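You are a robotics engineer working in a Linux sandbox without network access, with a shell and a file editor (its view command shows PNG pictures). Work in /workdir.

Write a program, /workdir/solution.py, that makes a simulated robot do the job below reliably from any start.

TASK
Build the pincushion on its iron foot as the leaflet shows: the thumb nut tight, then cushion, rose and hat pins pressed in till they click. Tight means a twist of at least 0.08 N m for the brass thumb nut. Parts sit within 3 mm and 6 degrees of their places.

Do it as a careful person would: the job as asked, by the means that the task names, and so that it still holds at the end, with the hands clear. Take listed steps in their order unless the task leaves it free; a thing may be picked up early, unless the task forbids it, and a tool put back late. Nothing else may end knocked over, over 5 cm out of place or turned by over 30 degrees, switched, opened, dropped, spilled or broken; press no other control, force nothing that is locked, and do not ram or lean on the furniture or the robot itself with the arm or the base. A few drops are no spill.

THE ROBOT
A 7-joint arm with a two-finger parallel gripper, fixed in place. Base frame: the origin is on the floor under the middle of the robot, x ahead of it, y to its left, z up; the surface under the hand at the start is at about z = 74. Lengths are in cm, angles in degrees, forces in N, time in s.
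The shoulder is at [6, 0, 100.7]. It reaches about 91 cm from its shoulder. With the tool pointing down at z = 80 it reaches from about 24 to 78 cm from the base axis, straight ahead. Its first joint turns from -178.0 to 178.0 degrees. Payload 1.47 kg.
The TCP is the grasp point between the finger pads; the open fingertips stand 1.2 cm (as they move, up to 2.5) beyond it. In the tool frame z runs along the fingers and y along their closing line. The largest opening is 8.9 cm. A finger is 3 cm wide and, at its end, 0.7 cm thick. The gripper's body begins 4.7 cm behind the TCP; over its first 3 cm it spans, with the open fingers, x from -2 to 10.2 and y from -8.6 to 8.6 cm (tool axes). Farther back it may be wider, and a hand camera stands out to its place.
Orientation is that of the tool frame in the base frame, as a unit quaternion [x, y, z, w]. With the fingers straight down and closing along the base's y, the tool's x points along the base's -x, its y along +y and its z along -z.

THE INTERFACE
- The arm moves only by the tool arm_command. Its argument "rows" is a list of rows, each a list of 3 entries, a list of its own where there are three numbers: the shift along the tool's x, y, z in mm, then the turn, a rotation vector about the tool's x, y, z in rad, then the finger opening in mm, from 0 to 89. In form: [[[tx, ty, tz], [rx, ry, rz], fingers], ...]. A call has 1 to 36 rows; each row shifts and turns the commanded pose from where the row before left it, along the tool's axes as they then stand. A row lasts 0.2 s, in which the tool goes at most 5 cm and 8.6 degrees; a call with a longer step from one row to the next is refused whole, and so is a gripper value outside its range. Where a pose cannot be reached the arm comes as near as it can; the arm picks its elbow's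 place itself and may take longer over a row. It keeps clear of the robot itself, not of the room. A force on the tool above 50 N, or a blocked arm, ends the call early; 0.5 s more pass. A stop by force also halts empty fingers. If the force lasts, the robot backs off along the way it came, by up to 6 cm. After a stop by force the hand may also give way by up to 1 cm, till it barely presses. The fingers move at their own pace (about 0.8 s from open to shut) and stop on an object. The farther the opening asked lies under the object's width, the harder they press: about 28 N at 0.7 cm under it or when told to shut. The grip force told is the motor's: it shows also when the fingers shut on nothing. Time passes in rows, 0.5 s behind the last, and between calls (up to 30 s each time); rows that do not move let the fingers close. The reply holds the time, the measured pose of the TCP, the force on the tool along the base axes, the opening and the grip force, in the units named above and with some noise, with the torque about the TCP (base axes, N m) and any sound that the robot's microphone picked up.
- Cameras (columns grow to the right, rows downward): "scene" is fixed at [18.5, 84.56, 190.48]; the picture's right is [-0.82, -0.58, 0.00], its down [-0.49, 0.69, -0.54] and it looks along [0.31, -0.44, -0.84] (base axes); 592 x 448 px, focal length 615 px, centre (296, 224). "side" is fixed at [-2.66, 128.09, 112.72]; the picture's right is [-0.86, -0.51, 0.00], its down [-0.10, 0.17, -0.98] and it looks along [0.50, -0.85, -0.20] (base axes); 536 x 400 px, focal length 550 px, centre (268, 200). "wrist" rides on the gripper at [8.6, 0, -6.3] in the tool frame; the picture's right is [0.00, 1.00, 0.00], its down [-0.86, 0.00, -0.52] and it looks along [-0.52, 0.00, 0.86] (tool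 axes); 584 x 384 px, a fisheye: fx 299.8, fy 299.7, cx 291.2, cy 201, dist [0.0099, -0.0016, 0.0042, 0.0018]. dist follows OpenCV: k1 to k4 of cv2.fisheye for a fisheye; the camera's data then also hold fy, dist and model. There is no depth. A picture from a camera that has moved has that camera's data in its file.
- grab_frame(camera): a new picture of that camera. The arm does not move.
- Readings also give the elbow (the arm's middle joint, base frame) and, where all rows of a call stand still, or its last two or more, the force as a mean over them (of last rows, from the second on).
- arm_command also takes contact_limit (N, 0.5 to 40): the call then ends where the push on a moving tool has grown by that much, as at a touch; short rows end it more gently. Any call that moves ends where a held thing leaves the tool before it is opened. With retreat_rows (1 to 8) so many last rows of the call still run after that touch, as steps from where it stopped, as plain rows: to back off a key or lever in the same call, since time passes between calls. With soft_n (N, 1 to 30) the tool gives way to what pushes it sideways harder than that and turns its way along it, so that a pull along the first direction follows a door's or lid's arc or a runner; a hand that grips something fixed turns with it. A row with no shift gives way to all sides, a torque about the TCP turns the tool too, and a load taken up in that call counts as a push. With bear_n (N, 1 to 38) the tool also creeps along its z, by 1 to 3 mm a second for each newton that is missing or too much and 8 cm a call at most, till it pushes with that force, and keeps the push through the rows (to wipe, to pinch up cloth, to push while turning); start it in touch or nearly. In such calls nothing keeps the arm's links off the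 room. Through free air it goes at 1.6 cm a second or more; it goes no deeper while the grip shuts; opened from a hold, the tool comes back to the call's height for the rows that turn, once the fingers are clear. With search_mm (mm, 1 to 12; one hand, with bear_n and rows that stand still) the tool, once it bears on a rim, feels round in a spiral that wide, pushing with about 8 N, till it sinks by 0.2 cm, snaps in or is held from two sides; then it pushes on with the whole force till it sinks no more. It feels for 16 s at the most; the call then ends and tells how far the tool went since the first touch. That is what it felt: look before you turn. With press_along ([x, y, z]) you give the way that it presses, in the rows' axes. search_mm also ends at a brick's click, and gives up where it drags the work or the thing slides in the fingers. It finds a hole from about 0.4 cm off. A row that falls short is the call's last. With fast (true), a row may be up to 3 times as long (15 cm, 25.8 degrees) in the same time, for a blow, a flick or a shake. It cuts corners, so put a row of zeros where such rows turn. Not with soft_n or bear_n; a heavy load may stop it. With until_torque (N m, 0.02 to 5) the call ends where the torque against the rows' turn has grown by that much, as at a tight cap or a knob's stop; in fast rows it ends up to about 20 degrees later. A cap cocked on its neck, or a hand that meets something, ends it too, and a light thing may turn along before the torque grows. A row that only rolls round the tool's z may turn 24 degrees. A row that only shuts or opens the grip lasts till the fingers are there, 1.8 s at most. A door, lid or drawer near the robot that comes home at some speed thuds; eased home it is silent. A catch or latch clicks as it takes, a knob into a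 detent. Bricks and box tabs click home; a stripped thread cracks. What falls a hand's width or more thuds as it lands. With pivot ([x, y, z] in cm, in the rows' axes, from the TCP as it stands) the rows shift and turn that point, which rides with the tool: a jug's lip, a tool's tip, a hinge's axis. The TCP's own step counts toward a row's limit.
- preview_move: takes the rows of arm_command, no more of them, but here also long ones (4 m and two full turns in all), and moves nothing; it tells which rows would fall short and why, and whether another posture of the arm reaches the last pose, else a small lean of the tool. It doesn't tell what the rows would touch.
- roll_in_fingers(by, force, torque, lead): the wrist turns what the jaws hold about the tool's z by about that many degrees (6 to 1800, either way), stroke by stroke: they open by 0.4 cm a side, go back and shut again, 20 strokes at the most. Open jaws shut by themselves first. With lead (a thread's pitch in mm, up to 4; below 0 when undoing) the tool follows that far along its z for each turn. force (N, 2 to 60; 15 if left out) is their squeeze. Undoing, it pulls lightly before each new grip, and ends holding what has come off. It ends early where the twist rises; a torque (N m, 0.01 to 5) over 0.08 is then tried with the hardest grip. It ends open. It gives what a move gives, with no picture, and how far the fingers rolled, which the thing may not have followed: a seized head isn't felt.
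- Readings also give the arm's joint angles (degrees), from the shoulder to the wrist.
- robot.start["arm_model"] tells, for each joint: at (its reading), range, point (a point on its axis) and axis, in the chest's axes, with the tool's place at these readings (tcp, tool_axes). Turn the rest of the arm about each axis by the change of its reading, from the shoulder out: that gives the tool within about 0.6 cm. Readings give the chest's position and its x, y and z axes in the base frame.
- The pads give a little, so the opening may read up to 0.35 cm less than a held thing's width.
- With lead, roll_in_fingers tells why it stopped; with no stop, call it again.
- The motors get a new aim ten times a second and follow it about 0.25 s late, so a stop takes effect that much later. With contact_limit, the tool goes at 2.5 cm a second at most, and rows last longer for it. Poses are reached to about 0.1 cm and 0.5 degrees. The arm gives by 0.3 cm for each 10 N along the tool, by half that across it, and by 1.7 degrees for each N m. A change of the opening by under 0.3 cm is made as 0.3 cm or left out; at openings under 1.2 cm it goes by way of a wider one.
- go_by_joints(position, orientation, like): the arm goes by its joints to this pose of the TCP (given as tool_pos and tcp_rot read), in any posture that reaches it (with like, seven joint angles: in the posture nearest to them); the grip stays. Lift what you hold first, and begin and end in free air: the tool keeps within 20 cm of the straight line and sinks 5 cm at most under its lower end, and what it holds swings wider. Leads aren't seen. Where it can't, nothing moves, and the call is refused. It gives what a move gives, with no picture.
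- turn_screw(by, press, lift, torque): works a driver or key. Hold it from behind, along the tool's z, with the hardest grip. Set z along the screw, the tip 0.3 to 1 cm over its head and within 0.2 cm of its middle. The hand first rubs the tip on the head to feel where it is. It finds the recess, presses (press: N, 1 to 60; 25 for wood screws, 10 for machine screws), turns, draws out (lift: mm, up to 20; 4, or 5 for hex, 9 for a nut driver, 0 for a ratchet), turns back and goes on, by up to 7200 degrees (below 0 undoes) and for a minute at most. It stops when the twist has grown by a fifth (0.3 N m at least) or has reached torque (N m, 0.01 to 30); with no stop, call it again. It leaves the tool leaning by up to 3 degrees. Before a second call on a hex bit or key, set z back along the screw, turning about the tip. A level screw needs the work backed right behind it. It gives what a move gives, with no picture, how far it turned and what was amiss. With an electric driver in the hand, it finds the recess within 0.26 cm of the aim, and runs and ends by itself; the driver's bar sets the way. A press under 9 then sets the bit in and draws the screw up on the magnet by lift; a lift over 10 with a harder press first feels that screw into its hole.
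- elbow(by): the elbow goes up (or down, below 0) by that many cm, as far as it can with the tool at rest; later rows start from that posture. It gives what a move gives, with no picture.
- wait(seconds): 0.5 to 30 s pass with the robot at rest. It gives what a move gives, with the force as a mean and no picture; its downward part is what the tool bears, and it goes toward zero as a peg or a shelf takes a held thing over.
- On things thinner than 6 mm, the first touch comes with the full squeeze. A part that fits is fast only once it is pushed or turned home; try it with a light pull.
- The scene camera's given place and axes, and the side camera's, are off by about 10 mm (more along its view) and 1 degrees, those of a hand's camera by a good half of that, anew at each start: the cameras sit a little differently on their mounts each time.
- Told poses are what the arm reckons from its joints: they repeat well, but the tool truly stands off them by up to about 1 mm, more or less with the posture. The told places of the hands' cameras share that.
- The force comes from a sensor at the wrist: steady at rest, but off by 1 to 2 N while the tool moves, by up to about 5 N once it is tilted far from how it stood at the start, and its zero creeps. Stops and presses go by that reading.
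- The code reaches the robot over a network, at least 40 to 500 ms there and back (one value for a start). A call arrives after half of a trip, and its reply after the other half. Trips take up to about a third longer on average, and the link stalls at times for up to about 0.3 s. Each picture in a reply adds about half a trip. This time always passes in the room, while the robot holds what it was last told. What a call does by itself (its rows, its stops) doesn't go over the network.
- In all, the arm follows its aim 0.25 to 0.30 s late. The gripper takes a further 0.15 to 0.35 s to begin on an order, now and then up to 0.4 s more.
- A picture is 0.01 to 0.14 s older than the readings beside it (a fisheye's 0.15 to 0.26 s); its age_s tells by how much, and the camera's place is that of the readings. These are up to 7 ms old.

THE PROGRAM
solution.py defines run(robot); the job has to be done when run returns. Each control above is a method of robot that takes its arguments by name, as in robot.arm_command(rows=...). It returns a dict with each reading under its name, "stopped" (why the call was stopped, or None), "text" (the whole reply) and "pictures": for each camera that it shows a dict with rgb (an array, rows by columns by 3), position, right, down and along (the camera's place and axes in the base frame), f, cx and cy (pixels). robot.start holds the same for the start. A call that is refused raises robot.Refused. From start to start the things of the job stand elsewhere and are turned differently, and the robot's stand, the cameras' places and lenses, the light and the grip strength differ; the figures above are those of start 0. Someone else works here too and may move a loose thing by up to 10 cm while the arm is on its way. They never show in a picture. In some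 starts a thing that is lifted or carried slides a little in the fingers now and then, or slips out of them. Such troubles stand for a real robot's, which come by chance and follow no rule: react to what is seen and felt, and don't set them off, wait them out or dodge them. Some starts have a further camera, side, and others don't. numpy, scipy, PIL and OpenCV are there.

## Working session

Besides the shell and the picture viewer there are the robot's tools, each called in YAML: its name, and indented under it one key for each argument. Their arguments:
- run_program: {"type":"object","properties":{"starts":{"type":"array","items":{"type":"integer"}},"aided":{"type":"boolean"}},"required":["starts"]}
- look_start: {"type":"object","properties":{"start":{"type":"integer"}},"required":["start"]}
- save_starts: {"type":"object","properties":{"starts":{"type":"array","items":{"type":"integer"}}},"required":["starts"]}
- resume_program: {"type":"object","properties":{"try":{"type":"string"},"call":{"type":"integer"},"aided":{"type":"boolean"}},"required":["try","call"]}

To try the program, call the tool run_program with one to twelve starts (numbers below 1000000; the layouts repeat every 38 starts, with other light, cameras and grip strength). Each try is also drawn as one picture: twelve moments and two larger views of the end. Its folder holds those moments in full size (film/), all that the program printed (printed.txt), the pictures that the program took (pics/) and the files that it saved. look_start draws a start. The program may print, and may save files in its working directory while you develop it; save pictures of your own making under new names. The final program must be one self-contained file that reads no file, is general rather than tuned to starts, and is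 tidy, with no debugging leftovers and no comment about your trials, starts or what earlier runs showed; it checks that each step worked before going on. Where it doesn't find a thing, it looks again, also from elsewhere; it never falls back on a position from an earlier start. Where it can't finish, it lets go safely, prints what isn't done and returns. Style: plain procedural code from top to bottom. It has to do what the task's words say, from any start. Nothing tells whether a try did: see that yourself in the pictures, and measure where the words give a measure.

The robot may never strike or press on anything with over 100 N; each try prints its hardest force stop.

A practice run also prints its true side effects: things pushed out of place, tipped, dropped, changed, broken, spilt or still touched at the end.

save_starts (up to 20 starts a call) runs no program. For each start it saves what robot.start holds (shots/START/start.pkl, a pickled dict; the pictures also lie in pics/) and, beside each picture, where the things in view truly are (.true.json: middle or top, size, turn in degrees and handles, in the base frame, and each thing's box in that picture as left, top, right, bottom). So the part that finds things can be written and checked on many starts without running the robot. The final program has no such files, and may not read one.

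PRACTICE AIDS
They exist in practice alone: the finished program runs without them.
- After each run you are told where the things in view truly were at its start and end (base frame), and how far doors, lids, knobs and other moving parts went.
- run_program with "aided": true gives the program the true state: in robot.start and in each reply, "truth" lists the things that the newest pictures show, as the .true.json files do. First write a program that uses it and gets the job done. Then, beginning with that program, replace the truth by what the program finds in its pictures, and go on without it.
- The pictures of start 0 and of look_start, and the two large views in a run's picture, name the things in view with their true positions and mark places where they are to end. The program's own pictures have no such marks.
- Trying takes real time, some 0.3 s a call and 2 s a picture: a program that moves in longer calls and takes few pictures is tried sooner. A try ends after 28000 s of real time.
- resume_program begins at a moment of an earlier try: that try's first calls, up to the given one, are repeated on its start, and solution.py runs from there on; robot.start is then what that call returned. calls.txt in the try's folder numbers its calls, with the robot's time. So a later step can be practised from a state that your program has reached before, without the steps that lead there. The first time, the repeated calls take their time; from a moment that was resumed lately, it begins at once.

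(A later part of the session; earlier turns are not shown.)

```bash
cd /workdir && ls -la . src dev && wc -l src/*.py && cat src/a_arm.py src/a_parts.py
```

```text
.:
total 44
drwxr-xr-x  8 agent agent 4096 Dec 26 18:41 .
drwxr-xr-x 22 root  root  4096 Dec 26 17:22 ..
-rw-r--r--  1 agent agent  270 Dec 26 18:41 build.py
drwxr-xr-x  2 agent agent 4096 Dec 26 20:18 dev
drwxr-xr-x  2 agent agent 4096 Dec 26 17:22 pics
drwxr-xr-x 35 agent agent 4096 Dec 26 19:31 runs
drwxr-xr-x 40 agent agent 4096 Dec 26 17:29 shots
-rw-r--r--  1 agent agent 7694 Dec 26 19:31 solution.py
drwxr-xr-x  2 agent agent 4096 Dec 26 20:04 src
drwxr-xr-x  3 agent agent 4096 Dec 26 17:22 start0

dev:
total 92
drwxr-xr-x 2 agent agent 4096 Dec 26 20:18 .
drwxr-xr-x 8 agent agent 4096 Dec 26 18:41 ..
-rw-r--r-- 1 agent agent  700 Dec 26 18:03 armm.py
-rw-r--r-- 1 agent agent 4805 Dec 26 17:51 base.py
-rw-r--r-- 1 agent agent 3666 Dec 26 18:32 cal0.py
-rw-r--r-- 1 agent agent 1374 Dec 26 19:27 carve.py
-rw-r--r-- 1 agent agent 1131 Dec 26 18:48 collect.py
-rw-r--r-- 1 agent agent 1785 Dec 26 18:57 collect2.py
-rw-r--r-- 1 agent agent 1141 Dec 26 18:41 dbg.py
-rw-r--r-- 1 agent agent 1438 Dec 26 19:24 evalfit.py
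-rw-r--r-- 1 agent agent 1082 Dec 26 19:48 evalloc.py
-rw-r--r-- 1 agent agent 1161 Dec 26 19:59 evalm.py
-rw-r--r-- 1 agent agent 1441 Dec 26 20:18 evalplan.py
-rw-r--r-- 1 agent agent 1990 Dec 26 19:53 evalrose.py
-rw-r--r-- 1 agent agent  443 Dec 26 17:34 kin.py
-rw-r--r-- 1 agent agent 2850 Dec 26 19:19 lib.py
-rw-r--r-- 1 agent agent  582 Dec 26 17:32 mont.py
-rw-r--r-- 1 agent agent  683 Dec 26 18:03 pick0.py
-rw-r--r-- 1 agent agent 2305 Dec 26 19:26 refine.py
-rw-r--r-- 1 agent agent 1378 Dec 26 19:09 rose1.py
-rw-r--r-- 1 agent agent  243 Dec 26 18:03 show.sh
-rw-r--r-- 1 agent agent 1256 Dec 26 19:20 tones.py

src:
total 96
drwxr-xr-x 2 agent agent  4096 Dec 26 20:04 .
drwxr-xr-x 8 agent agent  4096 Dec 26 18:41 ..
-rw-r--r-- 1 agent agent  5288 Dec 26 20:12 a_arm.py
-rw-r--r-- 1 agent agent  4544 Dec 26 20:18 a_parts.py
-rw-r--r-- 1 agent agent  8543 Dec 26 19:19 b_cam.py
-rw-r--r-- 1 agent agent  6265 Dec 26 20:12 c_room.py
-rw-r--r-- 1 agent agent 14355 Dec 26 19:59 d_fit.py
-rw-r--r-- 1 agent agent  6109 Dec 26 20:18 d_locate.py
-rw-r--r-- 1 agent agent  3364 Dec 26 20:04 e_survey.py
-rw-r--r-- 1 agent agent  8711 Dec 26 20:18 f_grasp.py
-rw-r--r-- 1 agent agent 10966 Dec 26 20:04 g_job.py
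  129 src/a_arm.py
   77 src/a_parts.py
  167 src/b_cam.py
  118 src/c_room.py
  241 src/d_fit.py
  123 src/d_locate.py
   74 src/e_survey.py
  163 src/f_grasp.py
  257 src/g_job.py
 1349 total
"""Build the pincushion on its iron foot. Lengths are in cm, angles in degrees."""
import cv2
import numpy as np
from scipy.spatial.transform import Rotation

EX, EY, EZ = np.eye(3)
DOWN = np.diag([-1.0, 1.0, -1.0])   # tool axes with the fingers straight down
TABLE = 74.0                        # height of the table top
BOARD = (12.5, 28.0, 1.1)           # half depth, half length and thickness of the project board
ROD = 13.2                          # height of the rod's tip over the board
HOLDERS = ((-5.5, -19.5), (-5.5, -24.3), (-7.0, 21.0))   # the stubs on the board, from its middle
LEAFLET = (21.05, 26.5, 30.0)       # half width, height and lean of the leaflet
WIDE = 8.9                          # largest opening of the fingers

S = {}                              # all that is known of the robot and the scene


# ---------------------------------------------------------------- geometry

def unit(v):
    return v / (np.linalg.norm(v, axis=-1, keepdims=True) + 1e-12)


def turn(axis, degrees):
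    """Rotation matrices about the axis, one for each angle."""
    return Rotation.from_rotvec(np.radians(degrees)[..., None] * axis).as_matrix()


def angle(a, b):
    return np.degrees(np.arccos(np.clip((unit(a) * unit(b)).sum(-1), -1, 1)))


def swing(a, b):
    """The smallest rotation that takes direction a to direction b."""
    return turn(unit(np.cross(a, b) + 1e-9 * across(a)), angle(a, b))


def across(a):
    return unit(np.cross(a, [0.0123, 0.9998, 0.0157]))


def grid(*values):
    return [g.ravel() for g in np.meshgrid(*values, indexing='ij')]


# ---------------------------------------------------------------- the arm

def note(reply):
    S['p'] = np.array(reply['tool_pos'], float)
    S['R'] = Rotation.from_quat(reply['tcp_rot']).as_matrix()
    S['q'] = np.array(reply['joint angles'], float)
    S['width'] = reply['width']
    S['torque'] = np.array(reply['wrist_torque'], float)
    S['clicks'] += 'snap' in str(reply.get('heard', ''))
    return reply


def forward(q):
    """Tool poses, and points and directions of the joint axes, for rows of joint angles."""
    arm = S['arm']
    R, t = np.tile(np.eye(3), (len(q), 1, 1)), np.tile(S['chest'], (len(q), 1))
    points, axes = [], []
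    for j in range(7):
        point, axis = np.array(arm['point'][j]), unit(np.array(arm['axis'][j]))
        points.append(R @ point + t)
        axes.append(R @ axis)
        R = R @ turn(axis, q[:, j] - arm['at'][j])
        t = points[-1] - R @ point
    return R @ arm['tcp'] + t, R @ np.transpose(arm['tool_axes']), np.stack(points, 1), np.stack(axes, 1)


def inverse(p, R, roll=168):
    """Elbow-up joint angles for tool poses, and which of them are well within reach with the forearm clear."""
    p, R = p.reshape(-1, 3), R.reshape(-1, 3, 3)
    low, high = np.transpose(S['arm']['range'])
    wrist = p - 24 * R[:, :, 2] - S['chest'] - S['arm']['point'][0]
    q = np.tile([0.0, 15, 0, 85, 0, 70, 0], (len(p), 1))
    q[:, 0] = np.degrees(np.arctan2(wrist[:, 1], wrist[:, 0]))
    rest = np.swapaxes(forward(q)[1], 1, 2) @ R
    q[:, 6] = np.degrees(np.arctan2(rest[:, 1, 0] - rest[:, 0, 1], rest[:, 0, 0] + rest[:, 1, 1]))
    ease = np.array([1, 1, 0.3, 1, 1, 1, 1])[:, None]
    for _ in range(24):
        p1, R1, points, axes = forward(q)
        error = np.hstack([p - p1, 25 * Rotation.from_matrix(R @ np.swapaxes(R1, 1, 2)).as_rotvec()])
        J = np.concatenate([np.cross(axes, p1[:, None] - points), 25 * axes], 2)
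        step = (J * ease) @ np.linalg.solve(np.swapaxes(J, 1, 2) @ (J * ease) + 2 * np.eye(6), error[..., None])
        step = np.degrees(step[..., 0])
        q += step / np.maximum(1, np.abs(step).max(1, keepdims=True) / 25)
        q[:, :6] = np.clip(q[:, :6], low[:6] + 5, high[:6] - 5)
    q[:, 6] = (q[:, 6] + 180) % 360 - 180
    forearm = points[:, 5, None] + np.array([0, 0.25, 0.5])[:, None] * (points[:, 3] - points[:, 5])[:, None]
    clear = (points[:, 5, 2] > TABLE + 10.5) & (to_things(forearm).min(1) > 8)
    return q, (np.linalg.norm(error, axis=1) < 0.05) & (np.abs(q[:, 6]) <= roll) & (q[:, 3] < 150) & clear


def rows_through(poses, step):
    """Rows that lead from the present pose through the given ones."""
    rows, p, R = [], S['p'], S['R']
    for p1, R1 in poses:
        spin = Rotation.from_matrix(R.T @ R1).as_rotvec()
        n = int(np.ceil(max(np.linalg.norm(p1 - p) / step, np.degrees(np.linalg.norm(spin)) / 8.3) - 1e-6))
        for i in range(n):
            axes = R @ Rotation.from_rotvec(spin * i / n).as_matrix()
            rows.append([(10 * (p1 - p) @ axes / n).tolist(), (spin / n).tolist(), 10 * S['opening']])
        p, R = p1, R1
    return rows


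def rest_rows(n):
    return [[[0, 0, 0], [0, 0, 0], 10 * S['opening']]] * n


def send(robot, rows, **options):
    """Run the rows; True if nothing stopped them."""
    for i in range(0, len(rows), 36):
        if note(robot.arm_command(rows=rows[i:i + 36], **options))['stopped']:
            return False
    return True


def move(robot, p, R=None, step=3.0, rest=0, **options):
    return send(robot, rows_through([(p, S['R'] if R is None else R)], step) + rest_rows(rest), **options)


def set_fingers(robot, opening):
    S['opening'] = float(np.clip(opening, 0, WIDE))
    send(robot, rest_rows(2))


# ---------------------------------------------------------------- the parts

# Colours of the materials under even light, as lightness, blueness and greenness: their means, then their spreads.
TONES = {
    'lilac': (0, 0.08, -0.105, 0.12, 0.06, 0.02),
    'table': (0.04, 0.02, 0.075, 0.12, 0.06, 0.02),
    'border': (0.25, -0.13, -0.03, 0.2, 0.07, 0.03),
    'paper': (0.25, -0.17, -0.03, 0.28, 0.08, 0.03),
    'black': (-1.35, 0.1, 0.02, 0.35, 0.1, 0.04),
    'any': (-0.3, -0.2, -0.04, 0.6, 0.3, 0.1),
    'wood': (-0.15, -0.52, -0.08, 0.28, 0.12, 0.03),
    'lace': (-0.2, -0.2, -0.04, 0.28, 0.1, 0.025),
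    'ribbon': (-0.5, -0.02, 0.08, 0.22, 0.12, 0.04),
    'pearl': (0.2, -0.17, -0.08, 0.22, 0.06, 0.02),
    'tin': (-0.1, -0.12, -0.04, 0.38, 0.08, 0.02),
    'brass': (-0.45, -0.88, 0.01, 0.35, 0.2, 0.05),
    'velvet': (-0.4, -0.3, -0.37, 0.22, 0.09, 0.07),
    'petal': (0.05, -0.27, -0.02, 0.25, 0.09, 0.02),
    'bud': (-0.4, -0.4, -0.01, 0.25, 0.11, 0.02),
    'stem': (-1.15, -0.05, 0.06, 0.35, 0.15, 0.05),
    'hole': (-1.2, -0.4, -0.05, 0.55, 0.3, 0.07),
}

# Each part as a turned profile: radius, height over its lower end, and the material up to the next point.
PROFILES = {
    'lace bobbin': [(0.41, 0, 'wood'), (2.28, 0.04, 'wood'), (2.3, 0.36, 'wood'), (2.1, 0.38, 'lace'), (2.1, 4.0, 'wood'),
                    (2.3, 4.02, 'wood'), (2.28, 4.34, 'wood'), (0.41, 4.38, 'hole')],
    'pearl collar': [(0.41, 0.03, 'pearl'), (1.21, 0, 'pearl'), (1.51, 0.3, 'pearl'), (1.51, 0.9, 'pearl'),
                     (1.21, 1.2, 'pearl'), (0.41, 1.17, 'hole')],
    'green bobbin': [(0.41, 0, 'wood'), (1.79, 0.05, 'wood'), (1.8, 0.33, 'wood'), (1.6, 0.35, 'ribbon'), (1.6, 2.63, 'wood'),
                     (1.8, 2.65, 'wood'), (1.79, 2.93, 'wood'), (0.41, 2.98, 'hole')],
    'tart tin': [(0.47, 0, 'tin'), (2.8, 0.05, 'tin'), (2.96, 1.2, 'tin'), (2.57, 1.17, 'tin'), (2.54, 0.33, 'tin'),
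                 (0.47, 0.28, 'tin')],
    'thumb nut': [(0.38, 0, 'brass'), (0.78, 0.02, 'brass'), (0.78, 0.92, 'brass'), (1.19, 0.94, 'brass'),
                  (1.19, 2.02, 'brass'), (0.38, 2.06, 'hole')],
    'cushion': [(0.16, 2.3, 'hole'), (1.35, 2.3, 'hole'), (1.35, 0, 'wood'), (2.48, 0.03, 'wood'), (2.5, 0.65, 'velvet'),
                (2.81, 1.2, 'velvet'), (2.93, 2.2, 'velvet'), (2.86, 3.1, 'velvet'), (2.64, 3.77, 'velvet'),
                (0.33, 3.79, 'any'), (0.16, 3.8, 'hole')],
    'rose': [(0, 0, 'stem'), (0.18, 0, 'stem'), (0.18, 0.8, 'stem'), (0.55, 0.87, 'petal stem'), (1.45, 0.98, 'petal bud'),
             (1.45, 1.18, 'petal bud'), (1.35, 1.62, 'petal bud'), (0.5, 1.78, 'bud'), (0.25, 2.1, 'bud'), (0, 2.2, 'bud')],
    'hat pin': [(0, 0, 'tin'), (0.14, 0.1, 'tin'), (0.14, 1.15, 'brass'), (0.3, 1.22, 'brass'), (0.3, 1.38, 'brass'),
                (0.14, 1.52, 'tin'), (0.14, 3.4, 'brass'), (0.42, 3.74, 'pearl'), (0.65, 4.3, 'pearl'), (0.7, 4.85, 'pearl'),
                (0.6, 5.4, 'pearl'), (0.33, 5.84, 'pearl'), (0, 6.02, 'pearl')],
}

# The leaflet's order.
STEPS = ('lace bobbin', 'pearl collar', 'green bobbin', 'tart tin', 'thumb nut', 'cushion', 'rose', 'hat pin 1', 'hat pin 2')
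REVERSIBLE = ('lace bobbin', 'pearl collar', 'green bobbin')

# Width of each part between the pads, heights from its middle at which they may bear, and how far round its rim they do.
GRIPS = {'lace bobbin': (4.45, [2.0], 0), 'pearl collar': (2.9, [0.15], 0), 'green bobbin': (3.52, [1.33], 0),
         'tart tin': (5.82, [0.5], 0), 'thumb nut': (2.45, [0.5, 0.1], 0.1), 'cushion': (5.78, [0.3], 0),
         'rose': (3.0, [0.2], 0.45), 'hat pin': (1.35, [1.85], 0)}

# Heights over the board: the rim that a part goes over or into, and its lower end when it is let go and when it is home.
SEATS = {'lace bobbin': (ROD, 3.0, 3.0), 'pearl collar': (ROD, 7.4, 7.4), 'green bobbin': (ROD, 8.6, 8.6),
         'tart tin': (ROD, 11.6, 11.6), 'thumb nut': (ROD, 12.7, 11.97), 'cushion': (14.03, 11.98, 11.9),
         'rose': (15.7, 15.3, 14.8), 'hat pin': (15.7, 14.47, 14.47)}
EYELET = 2.05                       # distance of the pins' holes from the cushion's middle
TWIST = 0.15                        # the thumb nut's tightening torque in N m


def kind_of(name):
    return name.rstrip(' 0123456789')


def profile_of(name):
    """Radii and heights from the part's middle."""
    profile = np.array([point[:2] for point in PROFILES[kind_of(name)]], float)
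    return profile - [0, profile[:, 1].max() / 2]


def size_of(name):
    """Radius and half height."""
    return profile_of(name).max(0)
```

```bash
cd /workdir && cat src/b_cam.py src/c_room.py
```

```text
# ---------------------------------------------------------------- pictures

def view_of(picture):
    """A picture with the camera's told pose and the colours on a logarithmic scale."""
    log = np.log(cv2.GaussianBlur(np.float32(picture['rgb']), (0, 0), 0.7) + 8)
    axes = Rotation.from_matrix(np.transpose([picture['right'], picture['down'], picture['along']])).as_matrix()
    return dict(picture, log=log, told=(np.array(picture['position'], float), axes))


def lens_of(view, shift=None):
    """Place and axes of the camera, corrected for how it truly sits on the hand."""
    place, axes = view['told']
    if 'dist' not in view:
        return place, axes
    shift = S['lens shift'] if shift is None else shift
    return place + axes @ shift[:3], axes @ Rotation.from_rotvec(shift[3:6]).as_matrix()


def project(view, X, shift=None):
    place, axes = lens_of(view, shift)
    Y = (X - place) @ axes
    if 'dist' not in view:
        return Y[..., :2] / np.maximum(Y[..., 2:], 1e-3) * view['f'] + [view['cx'], view['cy']]
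    r = np.hypot(Y[..., 0], Y[..., 1]) + 1e-9
    theta = np.arctan2(r, Y[..., 2])
    t, k = theta * theta, view['dist']
    scale = theta * (1 + t * (k[0] + t * (k[1] + t * (k[2] + t * k[3])))) / r
    return Y[..., :2] * scale[..., None] * [view['f'], view['fy']] + [view['cx'], view['cy']]


def sample(image, pixels):
    """The image's values at arrays of pixel positions; zero outside of it."""
    flat = np.float32(pixels).reshape(-1, 2)
    n = len(flat)
    flat = np.vstack([flat, np.zeros((-n % 1024, 2), np.float32)]).reshape(-1, 1024, 2)
    values = cv2.remap(image, flat, None, cv2.INTER_LINEAR).reshape((-1,) + image.shape[2:])
    return values[:n].reshape(pixels.shape[:-1] + image.shape[2:])


def open_pixels(view):
    """One where the picture shows the scene, zero on the fingers and beyond the lens's circle."""
    mask = np.zeros(view['rgb'].shape[:2], np.uint8)
    if 'dist' not in view:
        return np.float32(mask + 1)
    mask[4:-4, 4:-4] = 1
    rows, columns = np.indices(mask.shape)
    mask[np.hypot(columns - view['cx'], rows - view['cy']) > 315] = 0
    tip = fingertip(view['width'])
    for side in (-1, 1):
        for shape in (((0, 0), (0.75, 0), (0, 3.9), (1.5, 3.9)), ((0, 3.9), (1.9, 3.9), (1.0, 6), (4.2, 6))):
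            corners = [(x, side * (view['width'] / 2 + y), tip - back) for y, back in shape for x in (-1.55, 1.55)]
            outline = cv2.convexHull(np.int32(project(view, view['p'] + np.array(corners) @ view['R'].T)))
            cv2.fillConvexPoly(mask, outline, 0)
            cv2.polylines(mask, [outline], True, 0, 6)
    return np.float32(mask)


def look(robot):
    view = dict(view_of(robot.grab_frame(camera='wrist')['pictures']['wrist']), width=S['width'], holding=S['held'])
    view['R'] = view['told'][1] @ S['lens axes'].T
    view['p'] = view['told'][0] - view['R'] @ S['lens place']
    return view


# ---------------------------------------------------------------- the board and the leaflet

def find_board(views):
    """Middle of the lilac board, from where the views show lilac on the table; None if they don't."""
    x, y = np.arange(20, 100, 0.5), np.arange(-70, 80, 0.5)
    plane = np.stack(grid(x, y, [TABLE + BOARD[2]]), -1).reshape(len(x), len(y), 3)
    votes, weight = 0, 0
    for view in views:
        log = cv2.GaussianBlur(view['log'], (0, 0), 1.5)
        pixels = project(view, plane)
        seen = sample(open_pixels(view), pixels) > 0.99
        red, green, blue = np.moveaxis(sample(log, pixels), -1, 0)
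        lilac = (0.4 * red + 0.6 * blue - green > 0.07) & (blue - red > -0.12) & (green > 3.9)
        votes, weight = votes + lilac * seen, weight + seen
    votes = np.float32(np.where(weight > 0, votes / np.maximum(weight, 1) - 0.4, 0))
    cover = cv2.blur(votes, (int(4 * BOARD[1]) - 1, int(4 * BOARD[0]) - 1))
    if cover.max() < 0.12:
        return None
    return plane[cover > cover.max() - 0.004].mean(0)


def fit_outline(views, outline, start, spread, reaches):
    """Fit parameters so that the outline's points lie where the pictures grow brighter along its normals."""
    x, masks = start.copy(), [open_pixels(view) for view in views]
    for reach in reaches:
        A, b = [], []
        steps = np.arange(-reach - 1, reach + 1.1, 0.5)
        for view, mask in zip(views, masks):
            pixels, beside, outside = outline(view, x)
            along = unit(beside - pixels)
            normal = along[:, ::-1] * [1, -1]
            normal *= np.sign(((outside - pixels) * normal).sum(1))[:, None]
            line = pixels[:, None] + steps[:, None] * normal[:, None]
            profile = sum(sample(view['log'], line + o * along[:, None])[..., 1] for o in (-1.5, 0, 1.5)) / 3
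            rise = profile[:, 2:] - profile[:, :-2]
            i, j = np.arange(len(rise)), rise[:, 1:-1].argmax(1) + 1
            bend = np.minimum(rise[i, j - 1] - 2 * rise[i, j] + rise[i, j + 1], -1e-6)
            offset = steps[j + 1] + np.clip(0.25 * (rise[i, j - 1] - rise[i, j + 1]) / bend, -0.5, 0.5)
            good = (sample(mask, line).min(1) > 0.99) & (rise[i, j] > 0.025) & (profile.min(1) > 3.7)
            J = [((outline(view, x + 1e-4 * e)[0] - pixels) * normal).sum(1) / 1e-4 for e in np.eye(len(x))]
            A.append(np.transpose(J)[good])
            b.append(offset[good])
        A, b, step = np.vstack(A), np.concatenate(b), np.zeros(len(x))
        for cut in (reach, 0.6 * reach, 0.4 * reach):
            weight = np.clip(1 - ((b - A @ step) / max(cut, 1)) ** 2, 0, 1) ** 2
            step = np.linalg.solve(A.T @ (A * weight[:, None]) + np.diag(spread ** -2.0),
                                   A.T @ (weight * b) + (start - x) / spread ** 2)
        x = x + step
    return x, weight.sum() / max(len(b), 100)


def board_outline(view, x):
    """The inner edge of the board's pale border; x is the lens shift, the board's place and turn, the border."""
    a, b = np.arange(-11, 11.1, 0.5), np.arange(-26.5, 26.6, 0.5)
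    half = np.array(BOARD[:2]) - x[10]
    points = np.array([(s * half[0], y, 0) for s in (-1, 1) for y in b] + [(y, s * half[1], 0) for s in (-1, 1) for y in a])
    normals = np.repeat([-EX, EX, -EY, EY], [len(b), len(b), len(a), len(a)], 0)
    points = np.stack([points, points + 0.01 * np.cross(EZ, normals), points + 0.01 * normals])
    return project(view, points @ turn(EZ, x[9]).T + x[6:9], x)


def leaflet_outline(view, x):
    """The lower edge and the sides of the leaflet; x is the middle of that edge and its turn."""
    up = turn(EY, LEAFLET[2]) @ EZ
    a, b = np.arange(-20, 20.1, 1.0), np.arange(1, 12.1, 0.5)
    points = np.array([y * EY for y in a] + [s * LEAFLET[0] * EY + h * up for s in (-1, 1) for h in b])
    counts = [len(a), len(b), len(b)]
    points = np.stack([points, points + 0.01 * np.repeat([EY, up, up], counts, 0),
                       points + 0.01 * np.repeat([up, EY, -EY], counts, 0)])
    return project(view, points @ turn(EZ, x[2]).T + [x[0], x[1], TABLE + 0.55])


def set_board(middle, yaw):
    S['board'], S['board axes'], S['rod'] = middle, turn(EZ, yaw), middle + ROD * EZ


def measure_board(views):
    """Find how the wrist camera sits on the hand together with the board's exact pose; True if they fit."""
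    start = np.r_[np.zeros(6), S['board'], 0, 0.6]
    spread = np.r_[0.5, 0.5, 0.5, 0.01, 0.01, 0.01, 3, 3, 0.02, 3, 0.1]
    x, share = fit_outline(views, board_outline, start, spread, (16, 13, 10, 8, 6, 4, 3, 2, 2, 2))
    if share > 0.6:
        S['lens shift'] = x[:6]
        set_board(x[6:9], x[9])
    return share > 0.6


def measure_leaflet(views):
    """Find the leaflet behind the board; till then all the room there counts as taken."""
    places = np.stack(grid(np.arange(13, 24, 0.5), np.arange(-15, 15, 0.5), [0]), -1) + S['board'] * [1, 1, 0]
    contrast = np.zeros(len(places))
    for view in views:
        mask = open_pixels(view)
        edge, _, inside = np.swapaxes([leaflet_outline(view, x) for x in places], 0, 1)
        sides = np.stack([edge + 4 * unit(inside - edge), edge - 4 * unit(inside - edge)])
        light = sample(view['log'], sides)[..., 0]
        contrast += (np.clip(light[0] - light[1], -0.3, 0.3) * (sample(mask, sides).min(0) > 0.99)).sum(1)
    x, share = fit_outline(views, leaflet_outline, places[contrast.argmax()], np.array([2.0, 2, 3]), (8, 6, 4, 3, 3))
    if share > 0.5:
        S['leaflet'], S['leaflet axes'] = np.array([x[0] - 0.3, x[1], TABLE]), turn(EZ, x[2])
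        S['leaflet reach'] = LEAFLET[0]


# ---------------------------------------------------------------- keeping clear of things

def fingertip(width):
    """How far the fingertips stand beyond the TCP at this opening."""
    return float(np.sqrt(5.5 ** 2 - (width / 2 - 0.9) ** 2) - 3.0)


def hand_balls(width):
    """The hand as balls (x, y, z, radius) in the tool frame."""
    finger = [(x, y, 0, 0) for x in (-1.5, 0, 1.5) for y in (0, 0.7)]
    finger += [(x, 0.37, back, 0.37) for x in (-1.15, -0.58, 0, 0.58, 1.15) for back in (0.37, 1.0, 1.7)]
    finger += [(x, 0.6, back, 0.6) for x in (-0.95, 0, 0.95) for back in (2.4, 3.3)]
    finger += [(x, y, back, r) for x in (-0.5, 0.5) for y, back, r in ((1.3, 4.4, 1.2), (2.5, 5.8, 1.7), (2.6, 7.6, 1.8))]
    balls = [(x, side * (width / 2 + y), fingertip(width) - back, r) for x, y, back, r in finger for side in (-1, 1)]
    balls += [(x, y, -5.45, 0.8) for x in (-1.2, -0.6, 0, 0.6, 1.2) for y in (-3, -2, -1, 0, 1, 2, 3)]
    balls += [(0, y, -7.2, 2.5) for y in (-3, 0, 3)]
    balls += [(0, y, z, 4.3) for y in (-1.5, 1.5) for z in (-10.5, -14)]
    balls += [(-4, y, z, 2.6) for y in (-1.5, 1.5) for z in (-8.8, -11)]
    balls += [(8.9, 0, -6.8, 2.7), (7.4, 0, -9.5, 1.6), (6, 0, -11.3, 1.6), (4.6, 0, -13, 1.6)]
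    balls += [(0, 0, z, 6.0) for z in (-19, -23, -27)]
    return np.array(balls)


def to_box(X, middle, half):
    d = np.abs(X - np.float32(middle)) - np.float32(half)
    return np.linalg.norm(np.maximum(d, 0), axis=-1) + np.minimum(d.max(-1), 0)


def to_cylinder(X, middle, axis, radius, half):
    d = X - np.float32(middle)
    h = d @ np.float32(axis)
    side, end = np.sqrt(np.maximum((d * d).sum(-1) - h * h, 0)) - radius, np.abs(h) - half
    return np.hypot(np.maximum(side, 0), np.maximum(end, 0)) + np.minimum(np.maximum(side, end), 0)


def to_ground(X):
    """Distance of points from the table and the board."""
    local = (X - np.float32(S['board'])) @ np.float32(S['board axes'])
    return np.minimum(local[..., 2] + BOARD[2], to_box(local, (0, 0, -BOARD[2]), BOARD))


def to_leaflet(X):
    local = (X - np.float32(S['leaflet'])) @ np.float32(S['leaflet axes'])
    lean = np.radians(LEAFLET[2])
    d = np.stack([local[..., 2] * np.sin(lean) - local[..., 0] * np.cos(lean),
                  np.abs(local[..., 1]) - S['leaflet reach'], local[..., 2] - LEAFLET[1]], -1)
    return np.linalg.norm(np.maximum(d, 0), axis=-1) + np.minimum(d.max(-1), 0)


def to_things(X, but=()):
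    """Distance of points from the leaflet, the foot and all parts but the named ones."""
    local = (X - np.float32(S['board'])) @ np.float32(S['board axes'])
    d = np.minimum(to_leaflet(X), to_box(local, (0, 0, 0), (5.2, 5.2, 1.4)))
    d = np.minimum(d, to_cylinder(local, (0, 0, 0), EZ, 3.4, 3.0))
    for x, y in HOLDERS:
        d = np.minimum(d, to_cylinder(local, (x, y, 0), EZ, 0.75, 1.45))
    if 'rod' not in but:
        d = np.minimum(d, to_cylinder(X, S['rod'] - ROD / 2 * EZ, EZ, 0.4, ROD / 2))
    for name, (middle, axis) in S['poses'].items():
        if name not in but:
            d = np.minimum(d, to_cylinder(X, middle, axis, *size_of(name)))
    return d


def clearance(p, R, balls, but=()):
    """For each tool pose, the least gap between the balls and the ground, and between them and the things."""
    X = np.float32(p.reshape(-1, 1, 3) + balls[:, :3] @ np.swapaxes(R.reshape(-1, 3, 3), 1, 2))
    return (to_ground(X) - balls[:, 3]).min(1), (to_things(X, but) - balls[:, 3]).min(1)


def travel(robot, p, R):
    """Take the hand to a pose by the lowest route that is well clear of everything; True on arrival."""
    goal, reached = inverse(p, R)
    if not reached[0]:
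        return False
    balls = np.vstack([hand_balls(S['width']), hand_balls(S['opening']), S['load']])
    ends = np.array(clearance(np.array([S['p'], p]), np.array([S['R'], R]), balls))
    n = int(2 + max(np.abs(goal[0] - S['q']).max() / 6, np.linalg.norm(p - S['p']) / 3))
    t = np.linspace(0, 1, n)[:, None]
    axes = forward(S['q'] + t * (goal - S['q']))[1]
    axes[0], axes[-1] = S['R'], R
    turns = np.concatenate([[S['R']] * 9, axes, [R] * 9])
    for back, height in zip(*grid([0, 6, 14], [0, 10, 13, 16, 20, 25, 31])):
        a, b = [np.array([end[0] - back, end[1], max(end[2], TABLE + height)]) for end in (S['p'], p)]
        places = np.vstack([np.linspace(S['p'], a, 9), a + t * (b - a), np.linspace(b, p, 9)])
        away = np.linalg.norm(places[:, None] - [S['p'], p], axis=2)
        gaps = clearance(places, turns, balls)
        clear = (gaps[0] > np.minimum(4.8, (ends[0] - 0.3 + 0.5 * away).min(1))).all()
        clear &= (gaps[1] > np.minimum(1.6, (np.minimum(ends[1], 0.5) - 0.1 + 0.15 * away).min(1))).all()
        if clear and (inverse(places, turns, 180)[1] | (away[:, 0] < 4)).all():
            poses = [(a, S['R'])] + list(zip(a + t * (b - a), axes))[1:] + [(p, R)]
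            return send(robot, rows_through(poses, 3.2) + rest_rows(3)) and np.linalg.norm(S['p'] - p) < 0.6
    return False


def viewpoints(target, distances, elevations, count):
    """Reachable tool poses that look at the target from well spread directions."""
    bearing, elevation, distance = grid(np.arange(0, 360, 15) + S['dice'].uniform(0, 15), elevations, distances)
    R = turn(EZ, bearing) @ turn(EY, elevation - 59.0) @ DOWN
    look = R @ S['lens axes'][:, 2]
    p = target - distance[:, None] * look - R @ S['lens place']
    ground, things = clearance(p, R, hand_balls(WIDE))
    good = (ground > 4.8) & (things > 2.0)
    good &= to_things(target - look[:, None] * np.linspace(4.5, 13, 18)[:, None], ['rod']).min(1) > 0.6
    if not good.any():
        return []
    p, R, look, distance = p[good], R[good], look[good], distance[good]
    q, good = inverse(p, R)
    chosen, last = [], S['q']
    while len(chosen) < count and good.any():
        spread = np.min([np.minimum(angle(look, look[k]), 55) for k in chosen], 0) if chosen else 0
        worth = spread - 0.04 * np.abs(q - last).sum(1) - 1.5 * distance - 0.3 * np.abs(q[:, 4])
        chosen.append(np.argmax(np.where(good, worth, -np.inf)))
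        good &= angle(look, look[chosen[-1]]) > 12
        last = q[chosen[-1]]
    chosen.sort(key=lambda k: q[k, 6] * -np.sign(S['q'][6]))
    return [(p[k], R[k]) for k in chosen]
```

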